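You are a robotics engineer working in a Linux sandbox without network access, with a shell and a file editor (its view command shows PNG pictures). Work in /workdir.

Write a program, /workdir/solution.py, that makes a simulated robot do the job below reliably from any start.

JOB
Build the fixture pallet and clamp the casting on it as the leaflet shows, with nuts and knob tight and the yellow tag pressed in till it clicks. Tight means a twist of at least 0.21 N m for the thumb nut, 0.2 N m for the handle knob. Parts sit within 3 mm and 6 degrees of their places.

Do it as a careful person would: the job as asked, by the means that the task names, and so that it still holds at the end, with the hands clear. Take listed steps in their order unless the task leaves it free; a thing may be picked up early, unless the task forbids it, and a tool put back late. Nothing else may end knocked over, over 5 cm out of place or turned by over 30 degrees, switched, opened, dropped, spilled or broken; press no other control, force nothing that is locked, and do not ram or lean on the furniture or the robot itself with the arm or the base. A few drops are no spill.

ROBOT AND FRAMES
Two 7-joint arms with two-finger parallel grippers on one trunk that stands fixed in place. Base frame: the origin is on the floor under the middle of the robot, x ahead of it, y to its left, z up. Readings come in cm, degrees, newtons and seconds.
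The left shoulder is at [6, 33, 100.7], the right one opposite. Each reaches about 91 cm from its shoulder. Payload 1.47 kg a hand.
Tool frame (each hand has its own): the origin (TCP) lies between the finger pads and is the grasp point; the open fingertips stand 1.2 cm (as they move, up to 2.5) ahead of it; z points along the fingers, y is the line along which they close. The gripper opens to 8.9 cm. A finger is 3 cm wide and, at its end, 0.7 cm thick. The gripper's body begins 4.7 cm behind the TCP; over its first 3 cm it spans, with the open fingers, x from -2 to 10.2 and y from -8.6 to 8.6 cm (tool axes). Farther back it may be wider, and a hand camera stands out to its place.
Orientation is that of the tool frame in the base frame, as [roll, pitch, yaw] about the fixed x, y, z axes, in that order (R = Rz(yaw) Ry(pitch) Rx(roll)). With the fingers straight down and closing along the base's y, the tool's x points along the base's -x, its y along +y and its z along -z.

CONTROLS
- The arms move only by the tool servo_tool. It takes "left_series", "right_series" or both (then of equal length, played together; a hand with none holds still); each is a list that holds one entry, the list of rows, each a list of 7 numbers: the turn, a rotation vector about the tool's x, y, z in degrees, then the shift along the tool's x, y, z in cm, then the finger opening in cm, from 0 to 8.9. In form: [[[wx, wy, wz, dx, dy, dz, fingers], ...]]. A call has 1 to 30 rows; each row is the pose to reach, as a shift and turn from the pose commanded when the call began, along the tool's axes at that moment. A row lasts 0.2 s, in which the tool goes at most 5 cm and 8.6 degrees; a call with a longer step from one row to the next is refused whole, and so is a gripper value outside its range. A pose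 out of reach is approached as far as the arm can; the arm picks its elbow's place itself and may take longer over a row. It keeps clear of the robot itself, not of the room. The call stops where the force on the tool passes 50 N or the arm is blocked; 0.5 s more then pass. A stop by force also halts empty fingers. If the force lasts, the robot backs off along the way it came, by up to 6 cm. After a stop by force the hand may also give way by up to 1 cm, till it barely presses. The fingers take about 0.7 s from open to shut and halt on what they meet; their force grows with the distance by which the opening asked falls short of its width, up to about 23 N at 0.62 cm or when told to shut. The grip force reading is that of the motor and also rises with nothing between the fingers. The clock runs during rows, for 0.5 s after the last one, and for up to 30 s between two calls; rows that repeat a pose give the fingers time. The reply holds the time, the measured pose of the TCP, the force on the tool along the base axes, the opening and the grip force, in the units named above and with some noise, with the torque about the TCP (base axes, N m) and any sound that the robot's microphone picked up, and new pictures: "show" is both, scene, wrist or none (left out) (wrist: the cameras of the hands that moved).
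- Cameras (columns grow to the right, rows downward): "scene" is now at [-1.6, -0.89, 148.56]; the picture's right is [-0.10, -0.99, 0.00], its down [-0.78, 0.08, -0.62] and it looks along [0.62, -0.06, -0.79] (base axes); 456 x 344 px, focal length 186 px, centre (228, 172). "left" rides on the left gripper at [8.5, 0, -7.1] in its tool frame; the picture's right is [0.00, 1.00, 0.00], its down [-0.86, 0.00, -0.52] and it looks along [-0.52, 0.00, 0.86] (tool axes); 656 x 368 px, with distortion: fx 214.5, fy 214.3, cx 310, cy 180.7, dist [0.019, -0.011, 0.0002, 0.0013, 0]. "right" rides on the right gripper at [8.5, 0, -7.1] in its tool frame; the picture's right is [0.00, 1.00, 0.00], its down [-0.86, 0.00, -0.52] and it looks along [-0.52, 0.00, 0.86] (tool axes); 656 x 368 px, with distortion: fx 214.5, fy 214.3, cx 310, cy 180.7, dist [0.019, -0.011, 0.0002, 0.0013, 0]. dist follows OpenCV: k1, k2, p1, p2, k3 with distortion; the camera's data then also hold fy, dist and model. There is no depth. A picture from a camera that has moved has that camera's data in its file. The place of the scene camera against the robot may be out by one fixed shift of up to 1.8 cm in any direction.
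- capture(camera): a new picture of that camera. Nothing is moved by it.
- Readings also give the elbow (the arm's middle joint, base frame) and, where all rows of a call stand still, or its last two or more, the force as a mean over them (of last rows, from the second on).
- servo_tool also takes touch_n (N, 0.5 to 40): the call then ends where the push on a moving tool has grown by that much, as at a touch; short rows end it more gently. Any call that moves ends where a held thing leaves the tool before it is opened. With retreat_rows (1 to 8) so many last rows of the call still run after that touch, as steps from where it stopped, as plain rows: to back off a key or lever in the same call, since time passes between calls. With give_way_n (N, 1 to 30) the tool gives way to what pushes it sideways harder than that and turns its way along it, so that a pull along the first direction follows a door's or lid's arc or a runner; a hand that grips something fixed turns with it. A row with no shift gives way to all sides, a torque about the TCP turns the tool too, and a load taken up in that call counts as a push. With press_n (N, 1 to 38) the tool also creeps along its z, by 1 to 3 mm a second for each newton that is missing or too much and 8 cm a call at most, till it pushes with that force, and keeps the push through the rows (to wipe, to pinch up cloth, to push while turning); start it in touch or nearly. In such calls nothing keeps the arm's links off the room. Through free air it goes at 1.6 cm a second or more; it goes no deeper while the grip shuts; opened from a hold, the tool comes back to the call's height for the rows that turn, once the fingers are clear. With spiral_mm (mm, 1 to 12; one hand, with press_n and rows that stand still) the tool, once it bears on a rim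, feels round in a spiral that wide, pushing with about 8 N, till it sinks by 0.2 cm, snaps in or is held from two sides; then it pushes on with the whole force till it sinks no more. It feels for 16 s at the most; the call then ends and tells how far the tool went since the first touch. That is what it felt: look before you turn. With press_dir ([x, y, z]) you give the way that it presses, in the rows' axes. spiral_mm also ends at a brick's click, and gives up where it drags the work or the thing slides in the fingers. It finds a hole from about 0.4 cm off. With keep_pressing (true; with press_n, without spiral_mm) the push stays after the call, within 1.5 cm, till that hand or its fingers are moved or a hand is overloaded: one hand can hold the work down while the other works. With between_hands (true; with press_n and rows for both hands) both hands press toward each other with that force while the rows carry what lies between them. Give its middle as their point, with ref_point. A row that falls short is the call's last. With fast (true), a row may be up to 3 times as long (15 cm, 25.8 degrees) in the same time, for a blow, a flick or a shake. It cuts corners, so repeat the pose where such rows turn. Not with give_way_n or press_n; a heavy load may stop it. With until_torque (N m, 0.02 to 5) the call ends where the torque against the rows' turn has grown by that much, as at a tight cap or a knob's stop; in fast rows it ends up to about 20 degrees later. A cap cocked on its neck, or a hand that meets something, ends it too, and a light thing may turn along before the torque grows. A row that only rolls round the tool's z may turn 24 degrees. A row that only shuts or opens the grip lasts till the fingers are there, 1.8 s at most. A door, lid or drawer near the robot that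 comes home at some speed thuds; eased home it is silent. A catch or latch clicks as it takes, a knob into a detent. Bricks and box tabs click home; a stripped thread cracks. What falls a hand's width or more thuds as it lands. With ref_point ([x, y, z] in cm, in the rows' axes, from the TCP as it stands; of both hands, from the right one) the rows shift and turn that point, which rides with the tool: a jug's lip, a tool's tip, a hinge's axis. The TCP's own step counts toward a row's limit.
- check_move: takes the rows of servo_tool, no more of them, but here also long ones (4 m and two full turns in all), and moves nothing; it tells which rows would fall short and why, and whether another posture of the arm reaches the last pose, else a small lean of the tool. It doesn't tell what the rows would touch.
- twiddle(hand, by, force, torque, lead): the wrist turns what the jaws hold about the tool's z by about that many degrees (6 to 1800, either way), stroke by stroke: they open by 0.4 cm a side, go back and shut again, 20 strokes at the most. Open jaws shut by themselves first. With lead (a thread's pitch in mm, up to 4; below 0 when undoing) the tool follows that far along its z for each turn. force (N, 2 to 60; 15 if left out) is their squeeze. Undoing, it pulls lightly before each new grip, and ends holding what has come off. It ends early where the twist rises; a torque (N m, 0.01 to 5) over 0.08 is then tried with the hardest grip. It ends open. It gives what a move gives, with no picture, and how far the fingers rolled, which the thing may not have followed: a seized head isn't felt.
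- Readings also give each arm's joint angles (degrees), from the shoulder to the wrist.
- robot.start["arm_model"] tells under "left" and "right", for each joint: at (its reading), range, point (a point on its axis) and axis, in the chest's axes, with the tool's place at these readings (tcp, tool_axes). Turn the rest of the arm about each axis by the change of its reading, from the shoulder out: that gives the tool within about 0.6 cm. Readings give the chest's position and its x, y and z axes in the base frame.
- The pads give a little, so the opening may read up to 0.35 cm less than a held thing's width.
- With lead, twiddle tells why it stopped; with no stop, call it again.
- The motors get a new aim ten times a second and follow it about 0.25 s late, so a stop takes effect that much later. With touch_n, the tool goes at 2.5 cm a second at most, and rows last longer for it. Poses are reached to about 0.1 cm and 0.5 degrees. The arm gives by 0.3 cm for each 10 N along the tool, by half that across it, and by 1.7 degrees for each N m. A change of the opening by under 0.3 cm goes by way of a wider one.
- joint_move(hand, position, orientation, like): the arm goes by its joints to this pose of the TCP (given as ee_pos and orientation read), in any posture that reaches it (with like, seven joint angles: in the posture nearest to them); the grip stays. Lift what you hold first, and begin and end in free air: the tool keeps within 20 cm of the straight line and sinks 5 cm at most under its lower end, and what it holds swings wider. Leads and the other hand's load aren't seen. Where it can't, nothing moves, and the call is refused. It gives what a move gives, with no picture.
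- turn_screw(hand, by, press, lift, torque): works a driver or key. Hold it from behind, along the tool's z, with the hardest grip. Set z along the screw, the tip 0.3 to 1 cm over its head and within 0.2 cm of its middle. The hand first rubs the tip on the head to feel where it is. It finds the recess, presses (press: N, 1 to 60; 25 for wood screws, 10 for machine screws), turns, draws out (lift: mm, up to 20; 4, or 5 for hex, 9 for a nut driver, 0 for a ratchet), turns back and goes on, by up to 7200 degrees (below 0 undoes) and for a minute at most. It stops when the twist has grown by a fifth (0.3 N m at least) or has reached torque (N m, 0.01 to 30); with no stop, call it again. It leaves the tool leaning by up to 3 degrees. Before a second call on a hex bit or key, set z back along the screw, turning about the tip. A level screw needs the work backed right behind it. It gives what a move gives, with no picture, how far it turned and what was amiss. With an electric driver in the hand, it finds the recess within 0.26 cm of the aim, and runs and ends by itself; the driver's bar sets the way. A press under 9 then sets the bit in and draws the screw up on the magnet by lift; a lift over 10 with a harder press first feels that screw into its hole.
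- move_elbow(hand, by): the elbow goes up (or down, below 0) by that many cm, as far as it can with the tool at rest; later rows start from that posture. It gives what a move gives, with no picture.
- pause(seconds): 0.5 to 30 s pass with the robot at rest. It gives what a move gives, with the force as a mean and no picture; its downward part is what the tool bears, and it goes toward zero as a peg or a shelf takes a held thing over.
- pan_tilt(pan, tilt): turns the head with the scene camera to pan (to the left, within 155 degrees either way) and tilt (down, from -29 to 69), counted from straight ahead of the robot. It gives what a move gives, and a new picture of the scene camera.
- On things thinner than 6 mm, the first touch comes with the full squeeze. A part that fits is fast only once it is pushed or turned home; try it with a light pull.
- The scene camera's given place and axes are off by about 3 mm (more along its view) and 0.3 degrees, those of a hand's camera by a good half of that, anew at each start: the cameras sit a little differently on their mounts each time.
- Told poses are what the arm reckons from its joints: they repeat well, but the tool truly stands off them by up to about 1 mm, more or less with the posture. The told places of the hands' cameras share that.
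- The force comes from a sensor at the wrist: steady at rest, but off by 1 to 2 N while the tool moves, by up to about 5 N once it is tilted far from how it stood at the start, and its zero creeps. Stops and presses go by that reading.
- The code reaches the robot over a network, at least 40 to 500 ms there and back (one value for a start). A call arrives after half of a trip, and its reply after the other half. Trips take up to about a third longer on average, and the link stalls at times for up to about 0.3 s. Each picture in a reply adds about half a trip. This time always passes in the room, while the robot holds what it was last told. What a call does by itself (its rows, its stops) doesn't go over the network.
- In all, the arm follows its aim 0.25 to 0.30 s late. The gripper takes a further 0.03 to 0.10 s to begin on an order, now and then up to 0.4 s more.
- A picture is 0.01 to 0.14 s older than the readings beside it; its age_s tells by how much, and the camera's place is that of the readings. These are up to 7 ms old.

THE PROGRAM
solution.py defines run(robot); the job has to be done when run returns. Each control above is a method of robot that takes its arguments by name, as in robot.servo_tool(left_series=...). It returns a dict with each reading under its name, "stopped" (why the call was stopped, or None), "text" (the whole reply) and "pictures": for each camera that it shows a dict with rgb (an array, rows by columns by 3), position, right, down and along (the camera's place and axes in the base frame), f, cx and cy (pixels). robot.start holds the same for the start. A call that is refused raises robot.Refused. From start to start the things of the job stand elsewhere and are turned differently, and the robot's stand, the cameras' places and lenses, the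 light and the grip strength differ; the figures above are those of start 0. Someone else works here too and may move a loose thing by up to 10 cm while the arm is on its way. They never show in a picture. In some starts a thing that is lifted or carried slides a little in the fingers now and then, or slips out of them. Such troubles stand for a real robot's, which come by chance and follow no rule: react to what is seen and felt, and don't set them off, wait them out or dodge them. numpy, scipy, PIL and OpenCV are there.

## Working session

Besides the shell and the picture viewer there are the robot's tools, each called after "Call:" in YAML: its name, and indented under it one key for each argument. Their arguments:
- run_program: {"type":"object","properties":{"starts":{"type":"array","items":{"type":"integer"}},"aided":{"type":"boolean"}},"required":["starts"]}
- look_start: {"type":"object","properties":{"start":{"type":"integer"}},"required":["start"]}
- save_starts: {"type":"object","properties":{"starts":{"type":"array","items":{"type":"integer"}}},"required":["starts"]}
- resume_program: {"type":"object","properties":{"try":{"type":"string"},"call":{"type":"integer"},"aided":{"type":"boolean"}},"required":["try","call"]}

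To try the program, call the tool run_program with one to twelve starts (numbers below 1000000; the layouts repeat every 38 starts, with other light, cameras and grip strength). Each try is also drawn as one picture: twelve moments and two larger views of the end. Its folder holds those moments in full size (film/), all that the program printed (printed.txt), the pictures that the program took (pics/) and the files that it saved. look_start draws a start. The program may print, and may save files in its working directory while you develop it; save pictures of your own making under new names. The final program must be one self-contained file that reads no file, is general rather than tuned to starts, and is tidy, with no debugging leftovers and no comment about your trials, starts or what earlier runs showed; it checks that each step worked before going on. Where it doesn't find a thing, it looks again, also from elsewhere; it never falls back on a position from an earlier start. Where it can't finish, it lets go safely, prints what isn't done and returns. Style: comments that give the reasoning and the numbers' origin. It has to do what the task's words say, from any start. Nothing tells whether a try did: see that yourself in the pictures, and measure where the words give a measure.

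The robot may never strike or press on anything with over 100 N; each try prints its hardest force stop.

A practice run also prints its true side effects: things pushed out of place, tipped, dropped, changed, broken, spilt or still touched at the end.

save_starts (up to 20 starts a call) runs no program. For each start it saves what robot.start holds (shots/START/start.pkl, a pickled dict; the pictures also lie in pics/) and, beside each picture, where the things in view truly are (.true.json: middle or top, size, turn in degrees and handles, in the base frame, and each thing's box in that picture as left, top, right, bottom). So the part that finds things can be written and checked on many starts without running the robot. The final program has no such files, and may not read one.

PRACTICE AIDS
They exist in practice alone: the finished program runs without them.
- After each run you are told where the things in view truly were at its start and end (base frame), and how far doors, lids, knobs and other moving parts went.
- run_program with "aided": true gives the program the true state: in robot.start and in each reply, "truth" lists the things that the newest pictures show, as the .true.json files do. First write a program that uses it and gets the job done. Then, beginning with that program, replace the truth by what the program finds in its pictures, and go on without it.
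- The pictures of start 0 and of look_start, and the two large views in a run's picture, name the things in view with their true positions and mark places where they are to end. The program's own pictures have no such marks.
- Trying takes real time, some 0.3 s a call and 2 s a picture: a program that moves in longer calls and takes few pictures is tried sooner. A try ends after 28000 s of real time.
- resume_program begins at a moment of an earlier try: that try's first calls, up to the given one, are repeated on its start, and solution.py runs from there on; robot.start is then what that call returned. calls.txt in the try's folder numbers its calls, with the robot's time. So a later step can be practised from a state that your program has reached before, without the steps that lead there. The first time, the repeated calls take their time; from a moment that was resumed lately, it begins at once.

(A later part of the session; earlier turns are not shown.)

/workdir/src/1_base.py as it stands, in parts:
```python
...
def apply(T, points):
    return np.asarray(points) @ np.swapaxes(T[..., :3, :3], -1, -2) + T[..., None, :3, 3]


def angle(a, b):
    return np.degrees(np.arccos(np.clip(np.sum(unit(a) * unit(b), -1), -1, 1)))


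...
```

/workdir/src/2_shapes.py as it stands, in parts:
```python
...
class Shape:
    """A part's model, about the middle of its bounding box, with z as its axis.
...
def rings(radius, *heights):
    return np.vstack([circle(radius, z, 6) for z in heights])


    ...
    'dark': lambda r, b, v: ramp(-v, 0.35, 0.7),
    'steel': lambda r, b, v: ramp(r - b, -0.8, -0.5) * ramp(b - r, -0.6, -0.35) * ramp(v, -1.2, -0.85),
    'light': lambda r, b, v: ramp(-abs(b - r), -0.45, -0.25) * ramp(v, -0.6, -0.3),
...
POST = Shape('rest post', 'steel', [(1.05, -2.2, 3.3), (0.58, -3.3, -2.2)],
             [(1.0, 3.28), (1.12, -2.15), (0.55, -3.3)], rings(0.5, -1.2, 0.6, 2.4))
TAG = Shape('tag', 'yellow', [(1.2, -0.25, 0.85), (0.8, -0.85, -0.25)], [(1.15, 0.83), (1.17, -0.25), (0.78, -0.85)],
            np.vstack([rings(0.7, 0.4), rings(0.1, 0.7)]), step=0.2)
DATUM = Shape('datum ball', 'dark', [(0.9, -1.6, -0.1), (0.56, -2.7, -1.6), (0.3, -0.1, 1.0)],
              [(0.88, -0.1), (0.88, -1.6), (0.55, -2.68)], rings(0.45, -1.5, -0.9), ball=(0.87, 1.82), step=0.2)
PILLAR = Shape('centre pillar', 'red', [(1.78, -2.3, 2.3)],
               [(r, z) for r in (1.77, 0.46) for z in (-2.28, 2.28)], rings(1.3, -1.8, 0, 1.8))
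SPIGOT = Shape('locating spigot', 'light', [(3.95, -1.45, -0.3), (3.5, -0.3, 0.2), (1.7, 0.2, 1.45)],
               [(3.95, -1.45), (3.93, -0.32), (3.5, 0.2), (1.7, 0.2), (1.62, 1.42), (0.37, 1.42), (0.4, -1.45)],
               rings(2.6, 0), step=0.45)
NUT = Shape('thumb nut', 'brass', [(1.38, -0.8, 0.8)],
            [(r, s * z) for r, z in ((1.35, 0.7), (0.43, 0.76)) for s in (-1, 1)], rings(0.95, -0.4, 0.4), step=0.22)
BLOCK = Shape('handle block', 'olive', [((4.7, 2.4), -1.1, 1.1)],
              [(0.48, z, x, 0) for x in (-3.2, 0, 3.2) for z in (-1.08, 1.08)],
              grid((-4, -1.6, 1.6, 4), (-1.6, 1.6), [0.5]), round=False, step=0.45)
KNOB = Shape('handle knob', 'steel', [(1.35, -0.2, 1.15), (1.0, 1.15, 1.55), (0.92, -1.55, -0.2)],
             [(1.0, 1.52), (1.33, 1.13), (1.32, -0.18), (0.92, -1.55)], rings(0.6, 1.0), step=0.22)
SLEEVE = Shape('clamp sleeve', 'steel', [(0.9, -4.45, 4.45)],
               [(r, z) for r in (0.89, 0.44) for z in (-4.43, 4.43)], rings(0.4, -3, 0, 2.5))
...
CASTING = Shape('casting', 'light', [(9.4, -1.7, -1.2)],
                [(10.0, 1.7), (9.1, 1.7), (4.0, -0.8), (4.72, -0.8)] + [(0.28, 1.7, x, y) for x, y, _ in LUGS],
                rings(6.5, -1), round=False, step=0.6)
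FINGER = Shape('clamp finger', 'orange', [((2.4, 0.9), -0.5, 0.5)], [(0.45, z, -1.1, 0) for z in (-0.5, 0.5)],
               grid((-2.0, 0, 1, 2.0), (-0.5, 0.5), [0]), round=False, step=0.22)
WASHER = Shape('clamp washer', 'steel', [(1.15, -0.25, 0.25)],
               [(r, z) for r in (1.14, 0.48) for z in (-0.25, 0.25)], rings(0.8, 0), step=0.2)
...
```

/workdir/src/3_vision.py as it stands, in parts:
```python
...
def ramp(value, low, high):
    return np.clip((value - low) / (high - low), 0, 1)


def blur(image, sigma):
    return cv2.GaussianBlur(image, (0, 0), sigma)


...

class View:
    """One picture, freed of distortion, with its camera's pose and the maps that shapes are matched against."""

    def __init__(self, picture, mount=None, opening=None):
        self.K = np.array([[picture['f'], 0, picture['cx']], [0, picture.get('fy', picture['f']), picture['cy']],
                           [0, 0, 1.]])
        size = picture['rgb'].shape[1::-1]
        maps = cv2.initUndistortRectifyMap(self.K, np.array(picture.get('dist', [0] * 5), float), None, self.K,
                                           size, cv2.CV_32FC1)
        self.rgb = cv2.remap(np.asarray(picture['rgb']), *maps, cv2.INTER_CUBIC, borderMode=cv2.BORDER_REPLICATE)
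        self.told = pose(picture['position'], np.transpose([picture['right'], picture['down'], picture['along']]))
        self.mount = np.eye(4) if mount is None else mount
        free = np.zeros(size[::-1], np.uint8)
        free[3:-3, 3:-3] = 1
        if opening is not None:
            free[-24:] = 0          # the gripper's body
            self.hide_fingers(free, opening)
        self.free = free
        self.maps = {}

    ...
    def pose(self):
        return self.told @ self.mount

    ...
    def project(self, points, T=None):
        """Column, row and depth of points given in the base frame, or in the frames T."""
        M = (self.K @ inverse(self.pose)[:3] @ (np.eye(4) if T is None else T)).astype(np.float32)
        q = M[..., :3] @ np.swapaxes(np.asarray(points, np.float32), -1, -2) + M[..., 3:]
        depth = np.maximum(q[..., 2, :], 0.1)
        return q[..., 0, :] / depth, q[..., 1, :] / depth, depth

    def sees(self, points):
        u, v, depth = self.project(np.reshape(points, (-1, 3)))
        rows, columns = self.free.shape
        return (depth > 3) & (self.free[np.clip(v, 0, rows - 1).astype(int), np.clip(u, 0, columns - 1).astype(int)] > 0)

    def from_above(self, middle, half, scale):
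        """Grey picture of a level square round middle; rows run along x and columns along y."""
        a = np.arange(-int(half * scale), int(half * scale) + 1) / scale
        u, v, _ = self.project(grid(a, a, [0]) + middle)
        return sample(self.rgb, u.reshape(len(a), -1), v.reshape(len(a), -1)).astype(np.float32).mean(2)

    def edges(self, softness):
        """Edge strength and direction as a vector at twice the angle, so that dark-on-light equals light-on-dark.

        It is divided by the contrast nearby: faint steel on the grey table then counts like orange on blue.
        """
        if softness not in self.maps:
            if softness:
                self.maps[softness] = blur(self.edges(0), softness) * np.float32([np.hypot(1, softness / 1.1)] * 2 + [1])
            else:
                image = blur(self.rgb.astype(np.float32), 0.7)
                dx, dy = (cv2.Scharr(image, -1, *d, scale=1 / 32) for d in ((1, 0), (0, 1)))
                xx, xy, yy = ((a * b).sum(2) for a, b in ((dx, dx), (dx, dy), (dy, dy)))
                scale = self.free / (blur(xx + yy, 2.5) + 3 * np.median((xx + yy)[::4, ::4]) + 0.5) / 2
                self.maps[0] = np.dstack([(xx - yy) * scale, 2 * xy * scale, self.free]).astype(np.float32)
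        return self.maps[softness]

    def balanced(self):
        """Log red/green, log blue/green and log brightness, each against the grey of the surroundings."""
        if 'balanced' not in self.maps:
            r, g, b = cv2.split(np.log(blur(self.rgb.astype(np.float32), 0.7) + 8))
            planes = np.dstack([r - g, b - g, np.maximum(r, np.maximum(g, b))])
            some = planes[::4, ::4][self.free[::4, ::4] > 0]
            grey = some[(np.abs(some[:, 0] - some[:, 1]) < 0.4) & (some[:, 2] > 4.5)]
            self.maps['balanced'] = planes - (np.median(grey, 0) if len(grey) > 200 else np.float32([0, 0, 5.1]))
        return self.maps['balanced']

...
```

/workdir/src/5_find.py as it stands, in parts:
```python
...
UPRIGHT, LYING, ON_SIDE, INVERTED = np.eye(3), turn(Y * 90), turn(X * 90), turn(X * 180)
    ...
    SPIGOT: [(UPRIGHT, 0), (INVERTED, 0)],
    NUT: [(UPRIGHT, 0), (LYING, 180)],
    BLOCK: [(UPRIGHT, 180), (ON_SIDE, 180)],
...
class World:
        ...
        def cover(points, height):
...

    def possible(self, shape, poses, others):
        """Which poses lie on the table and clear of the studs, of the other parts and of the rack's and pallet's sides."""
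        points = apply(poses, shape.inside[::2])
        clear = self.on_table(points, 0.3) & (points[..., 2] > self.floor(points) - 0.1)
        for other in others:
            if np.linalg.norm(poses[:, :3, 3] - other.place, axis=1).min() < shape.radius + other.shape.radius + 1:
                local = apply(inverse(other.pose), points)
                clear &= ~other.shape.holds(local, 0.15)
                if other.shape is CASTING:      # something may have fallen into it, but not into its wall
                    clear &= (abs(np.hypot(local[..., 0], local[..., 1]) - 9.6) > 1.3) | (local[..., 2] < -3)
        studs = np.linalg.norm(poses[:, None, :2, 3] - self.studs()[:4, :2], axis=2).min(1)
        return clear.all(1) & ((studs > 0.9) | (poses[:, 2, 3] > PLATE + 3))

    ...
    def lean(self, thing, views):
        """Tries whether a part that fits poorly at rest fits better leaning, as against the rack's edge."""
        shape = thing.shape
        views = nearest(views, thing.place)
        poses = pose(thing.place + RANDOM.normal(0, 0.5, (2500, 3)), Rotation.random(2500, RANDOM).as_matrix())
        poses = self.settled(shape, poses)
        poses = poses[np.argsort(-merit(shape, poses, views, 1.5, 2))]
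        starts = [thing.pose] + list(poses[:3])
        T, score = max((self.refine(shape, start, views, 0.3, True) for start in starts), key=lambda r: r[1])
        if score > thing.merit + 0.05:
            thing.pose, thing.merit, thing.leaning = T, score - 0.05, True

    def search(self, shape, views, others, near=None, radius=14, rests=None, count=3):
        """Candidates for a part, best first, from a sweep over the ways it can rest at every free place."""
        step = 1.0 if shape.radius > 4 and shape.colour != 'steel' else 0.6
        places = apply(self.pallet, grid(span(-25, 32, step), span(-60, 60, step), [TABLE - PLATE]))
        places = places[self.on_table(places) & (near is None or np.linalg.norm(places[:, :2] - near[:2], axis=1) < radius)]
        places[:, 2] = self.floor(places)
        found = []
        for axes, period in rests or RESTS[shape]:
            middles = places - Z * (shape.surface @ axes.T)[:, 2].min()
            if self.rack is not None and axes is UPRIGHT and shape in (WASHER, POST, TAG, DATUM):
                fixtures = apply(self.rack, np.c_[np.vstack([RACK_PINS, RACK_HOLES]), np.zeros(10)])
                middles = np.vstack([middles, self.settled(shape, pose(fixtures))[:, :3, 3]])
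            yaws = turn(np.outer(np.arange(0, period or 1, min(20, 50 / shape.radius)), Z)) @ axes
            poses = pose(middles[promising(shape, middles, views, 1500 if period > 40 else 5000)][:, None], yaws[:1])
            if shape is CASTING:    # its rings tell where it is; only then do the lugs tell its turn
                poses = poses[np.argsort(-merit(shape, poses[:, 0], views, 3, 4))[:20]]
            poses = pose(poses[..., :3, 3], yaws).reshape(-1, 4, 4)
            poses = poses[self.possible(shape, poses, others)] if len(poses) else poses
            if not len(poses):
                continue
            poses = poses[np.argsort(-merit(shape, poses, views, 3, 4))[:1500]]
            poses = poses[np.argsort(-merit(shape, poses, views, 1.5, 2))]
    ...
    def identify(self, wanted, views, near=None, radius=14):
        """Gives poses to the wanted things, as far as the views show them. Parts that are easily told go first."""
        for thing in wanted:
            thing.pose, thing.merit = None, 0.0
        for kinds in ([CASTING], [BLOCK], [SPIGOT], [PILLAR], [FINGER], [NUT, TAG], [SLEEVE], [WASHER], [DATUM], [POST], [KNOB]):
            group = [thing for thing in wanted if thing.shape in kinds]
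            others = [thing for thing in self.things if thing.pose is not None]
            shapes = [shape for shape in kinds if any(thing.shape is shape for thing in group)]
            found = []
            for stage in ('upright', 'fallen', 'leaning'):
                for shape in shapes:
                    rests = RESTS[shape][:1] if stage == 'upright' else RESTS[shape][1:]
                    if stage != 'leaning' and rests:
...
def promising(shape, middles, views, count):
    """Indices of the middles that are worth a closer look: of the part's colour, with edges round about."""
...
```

View /workdir/pics/a.png

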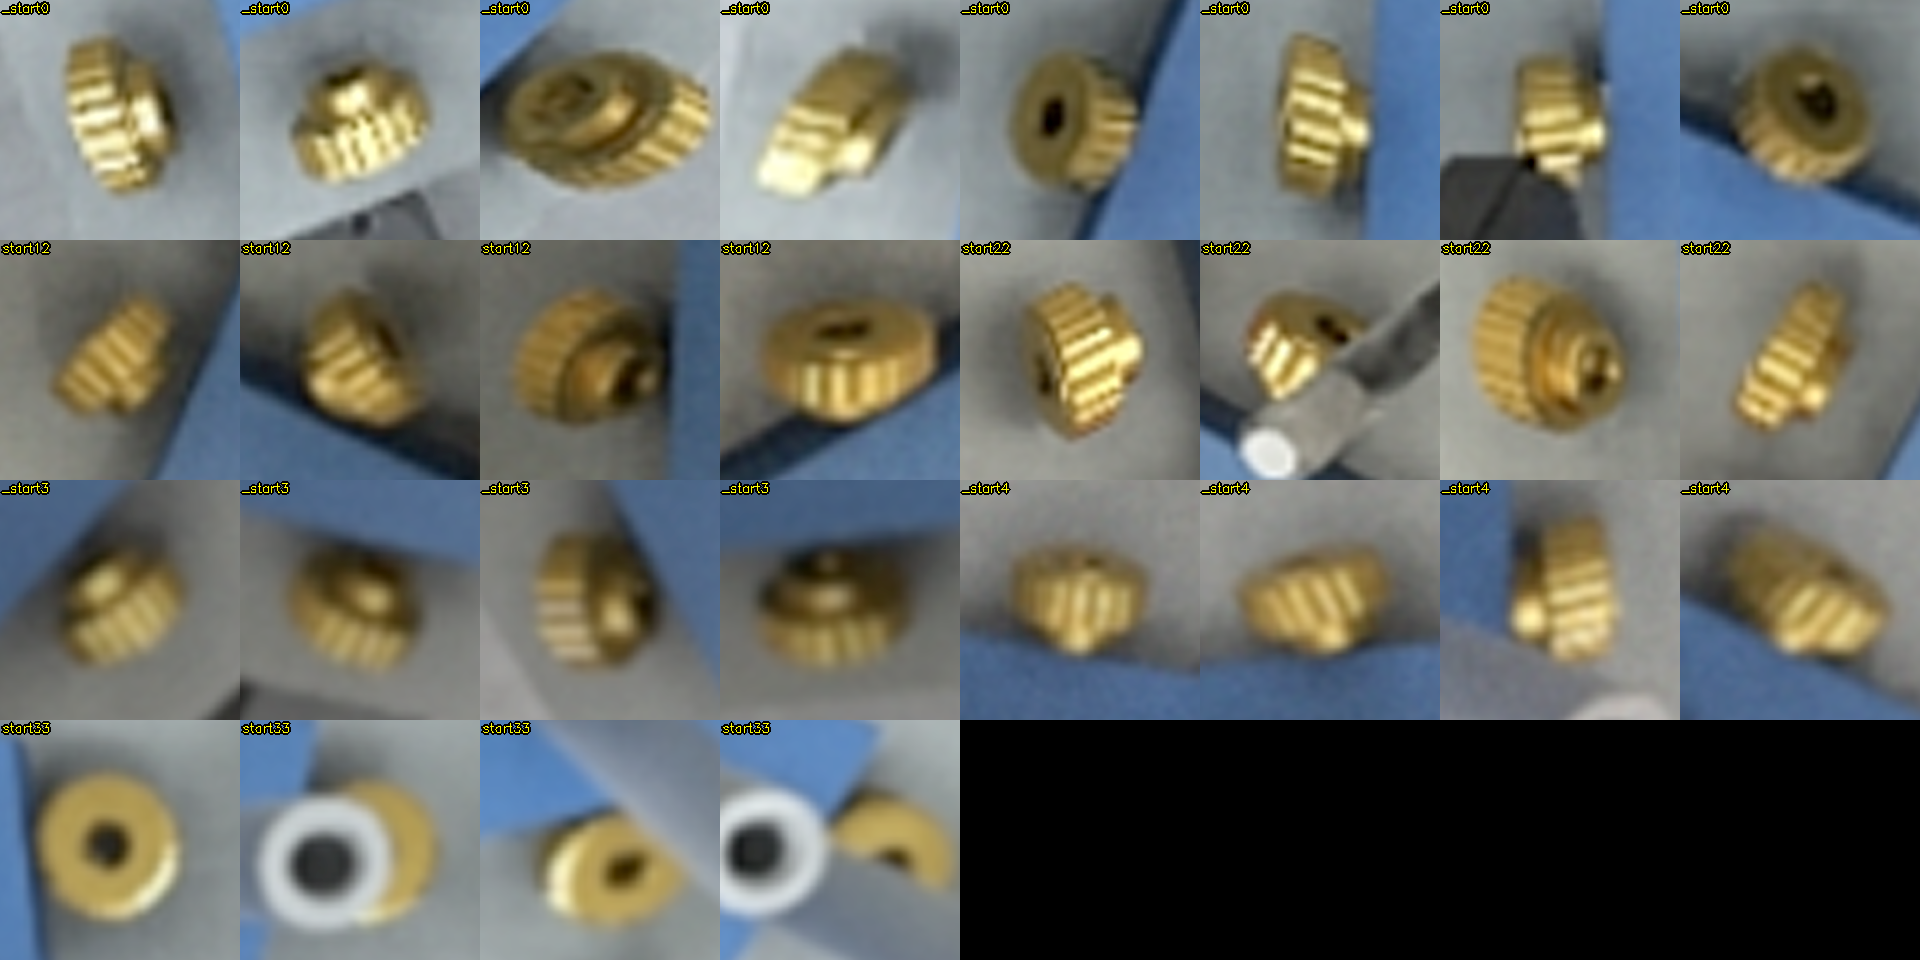

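```bash
cd /workdir; python3 - <<'E'
s=open('src/2_shapes.py').read()
a=s.index("NUT = Shape"); b=s.index("BLOCK = Shape")
s=s[:a]+'''NUT = Shape('thumb nut', 'brass', [(1.38, -0.2, 0.8), (0.82, -0.8, -0.2)],
            [(1.35, 0.72), (1.35, -0.17), (0.8, -0.78), (0.43, 0.76), (0.43, -0.78)],
            np.vstack([rings(1.05, 0.05, 0.55), rings(0.55, -0.55)]), step=0.22)
'''+s[b:]
open('src/2_shapes.py','w').write(s)
s=open('src/3_vision.py').read()
a=s.index("    def edges(self"); b=s.index("    def balanced")
s=s[:a]+'''    def edges(self, softness):
        """Edges of brightness and, apart from them, of colour, which knows neither shadow nor glare."""
        if softness not in self.maps:
            if softness:
                self.maps[softness] = blur(self.edges(0), softness) * np.float32([np.hypot(1, softness / 1.1)] * 2 + [1])
            else:
                field = EW[0] * edge_field(blur(self.rgb.astype(np.float32), 0.7)) + EW[1] * edge_field(blur(self.balanced()[..., :2] * 150, 0.7))
                self.maps[0] = np.dstack([field * self.free[..., None], self.free]).astype(np.float32)
        return self.maps[softness]

'''+s[b:]
s=s.replace('''class View:''','''import os
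EW=eval(os.environ.get('EW','(0.7,0.4)'))
def edge_field(image):
    """Edge strength and direction as a vector at twice the angle, so that dark-on-light equals light-on-dark.

    It is divided by the contrast nearby: faint steel on the grey table then counts like orange on blue.
    """
    dx, dy = (cv2.Scharr(image, -1, *d, scale=1 / 32) for d in ((1, 0), (0, 1)))
    xx, xy, yy = ((a * b).sum(2) for a, b in ((dx, dx), (dx, dy), (dy, dy)))
    contrast = blur(xx + yy, 2.5) + 3 * np.median((xx + yy)[::4, ::4]) + 0.5
    return np.dstack([xx - yy, 2 * xy]) / (2 * contrast[..., None])


class View:''')
s=s.replace("        self.free = free\n","        self.free = self.open = free      # free of the gripper; and also of tall things in the way\n")
s=s.replace("(self.free[np.clip(v, 0, rows - 1)","(self.open[np.clip(v, 0, rows - 1)")
s=s.replace('''    def from_above(''','''    def hide(self, bodies):
        self.open = self.free.copy()
        for points in bodies:
            u, v, depth = self.project(points)
            if depth.min() > 2:
                outline = cv2.convexHull(np.c_[u, v].astype(np.int32))
                cv2.fillConvexPoly(self.open, outline, 0)
                cv2.polylines(self.open, [outline], True, 0, 5)

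    def from_above(''')
open('src/3_vision.py','w').write(s)
s=open('src/5_find.py').read()
s=s.replace("NUT: [(UPRIGHT, 0), (LYING, 180)]","NUT: [(UPRIGHT, 0), (LYING, 360), (INVERTED, 0)]")
s=s.replace("([CASTING], [BLOCK], [SPIGOT], [PILLAR], [FINGER], [NUT, TAG], [SLEEVE], [WASHER], [DATUM], [POST], [KNOB])","([CASTING], [BLOCK], [SPIGOT], [PILLAR], [SLEEVE], [WASHER], [DATUM], [POST], [FINGER], [NUT, TAG], [KNOB])")
s=s.replace('''            found = []
            for stage''','''            if group:
                self.hide(views, others)
            found = []
            for stage''')
s=s.replace('''    def possible(self''','''    def hide(self, views, others):
        """Marks in the views what the tall ones among the other parts cover."""
        bodies = [apply(thing.pose, thing.shape.surface[::3]) for thing in others if thing.shape is not CASTING]
        bodies = [points for points in bodies if points[:, 2].max() > TABLE + 4]
        for view in views:
            view.hide(bodies)

    def possible(self''')
s=s.replace("poses = pose(middles[promising(shape, middles, views, 1500 if period > 40 else 5000)][:, None], yaws[:1])",
"spots = middles + axes @ shape.inside.mean(0) * (0, 0, 1) + Z * (shape.high if shape.colour == 'steel' and not period else 0)\n            poses = pose(middles[promising(shape, spots, views, 1500 if period > 40 else 5000)][:, None], yaws[:1])")
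s=s.replace("if score > thing.merit + 0.05:","if score > thing.merit + 0.05 and (thing.merit < 0 or angle(T[:3, 2], thing.pose[:3, 2]) % 180 > 0):")
s=s.replace(" and (thing.merit < 0 or angle(T[:3, 2], thing.pose[:3, 2]) % 180 > 0)","")
open('src/5_find.py','w').write(s)
s=open('src/2_shapes.py').read()
s=s.replace("rings(0.5, -1.2, 0.6, 2.4))","rings(0.4, -1.2, 0.6, 2.4, 3.2))")
s=s.replace("'steel': lambda r, b, v: ramp(r - b, -0.8, -0.5) *","'steel': lambda r, b, v: ramp(r - b, -0.9, -0.6) *")
open('src/2_shapes.py','w').write(s)
E
OPENBLAS_NUM_THREADS=1 python3 dev/t8.py
```

```text
_start1 9s ting:78, llar:97, nger:73,NONE, eeve:82,66, sher:94,91, ball:55, lock:88, knob:50?, igot:73, post:75,61,37@90?,33?, tag:73?,  nut:86,79,70,
   MISSED rest post [77.3, -37.4, 77.3] 0
   MISSED rest post [75.7, -17.6, 77.3] 0
   MISSED clamp finger [36.1, -18.7, 74.9] 90
start11 10s ting:82, llar:87@90, nger:76,68, eeve:86,68, sher:97,93, ball:51, lock:85, knob:48?, igot:71, post:62,54,47@90,36?, tag:75?,  nut:79,73,68,
   MISSED rest post [81.9, -12.0, 75.1] 91
start12 11s ting:60, llar:95, nger:76,66, eeve:83,68, sher:94,93, ball:55, lock:80, knob:44?, igot:60, post:63,61,57,34?, tag:71?,  nut:74,54@46,38@90,
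   MISSED rest post [74.9, -40.6, 77.3] 0
start21 12s ting:79, llar:87, nger:77,68, eeve:69,57, sher:87,86, ball:44, lock:83, knob:32?, igot:54, post:38,31?,31?,27@180, tag:66?,  nut:76?,75,69,
   MISSED rest post [68.8, -4.2, 75.1] 91
   MISSED rest post [70.0, -20.9, 77.3] 0
start22 13s ting:71, llar:96, nger:74,72, eeve:63,50, sher:91,88, ball:48, lock:73, knob:50?, igot:61, post:61,59,38?,37, tag:63?,  nut:68,66?,41@90,
   MISSED rest post [60.2, -36.5, 75.1] 91
start24 9s ting:71, llar:67@90, nger:78,75, eeve:76,72, sher:89,87, ball:55, lock:72, knob:48?, igot:67, post:67,59,35@90,29@180, tag:75?,  nut:80,68?,64,
_start3 13s ting:79, llar:93, nger:73,59@153, eeve:78,64, sher:91,91, ball:48, lock:81, knob:49?, igot:66, post:51,50,33?,29@90?, tag:75?,  nut:67,65,NONE,
   MISSED rest post [36.5, -8.4, 77.3] 0
   MISSED rest post [68.8, -2.0, 77.3] 0
start33 15s ting:83, llar:79, nger:64@175,54, eeve:65,52, sher:78,76, ball:44, lock:67, knob:43?, igot:60, post:46,42,41,31?, tag:80?,  nut:70@7!0,66,58,
   MISSED rest post [73.8, -19.6, 77.3] 0
_start4 11s ting:75, llar:90, nger:72,67, eeve:71,55, sher:87,87, ball:46, lock:74, knob:40, igot:64, post:50,47,44,31?, tag:78?,  nut:76,70,33@63,
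   MISSED rest post [41.4, 9.0, 77.3] 0
_start6 9s ting:72, llar:92, nger:77,67, eeve:83,64, sher:90,89, ball:53, lock:81, knob:50?, igot:70, post:64,59,53,45, tag:69?,  nut:75,68,60?,
_start8 11s ting:69, llar:69@89, nger:68,64, eeve:79,66, sher:94,91, ball:53, lock:75, knob:43?, igot:61, post:37,34?,32?,31@180, tag:79?,  nut:89,73,52,
   MISSED rest post [36.9, -4.5, 77.3] 0
   MISSED rest post [58.3, -46.6, 75.1] 91
_start9 8s ting:66, llar:78@90, nger:64,59@152, eeve:87,72, sher:97,95, ball:53, lock:76, knob:46?, igot:57, post:76,66,56,33?, tag:72?,  nut:85,77,74?,
   MISSED rest post [82.5, -19.7, 77.3] 0
_start0 12s ting:86, llar:111, nger:78,77, eeve:95,76, sher:100,86, ball:63, lock:79, knob:44?, igot:66, post:69,58,55,43, tag:82?,  nut:58!32,48@90,36@25!62,
start23 8s ting:86, llar:100, nger:80,74@154, eeve:93,83, sher:99,91, ball:58, lock:80, knob:42?, igot:61, post:61,57@90,54,54@90, tag:82?,  nut:85,84?,66,
start32 11s ting:62, llar:91, nger:69,49, eeve:79,68, sher:88,82, ball:45, lock:70, knob:43?, igot:51, post:55,53,40,39, tag:86?,  nut:76?,73?,43@57,
_start5 12s ting:67, llar:87, nger:86,71, eeve:83,73, sher:98,83, ball:41, lock:64, knob:41?, igot:56, post:62,56,50@90,39@90, tag:80?,  nut:80,59,53,
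```

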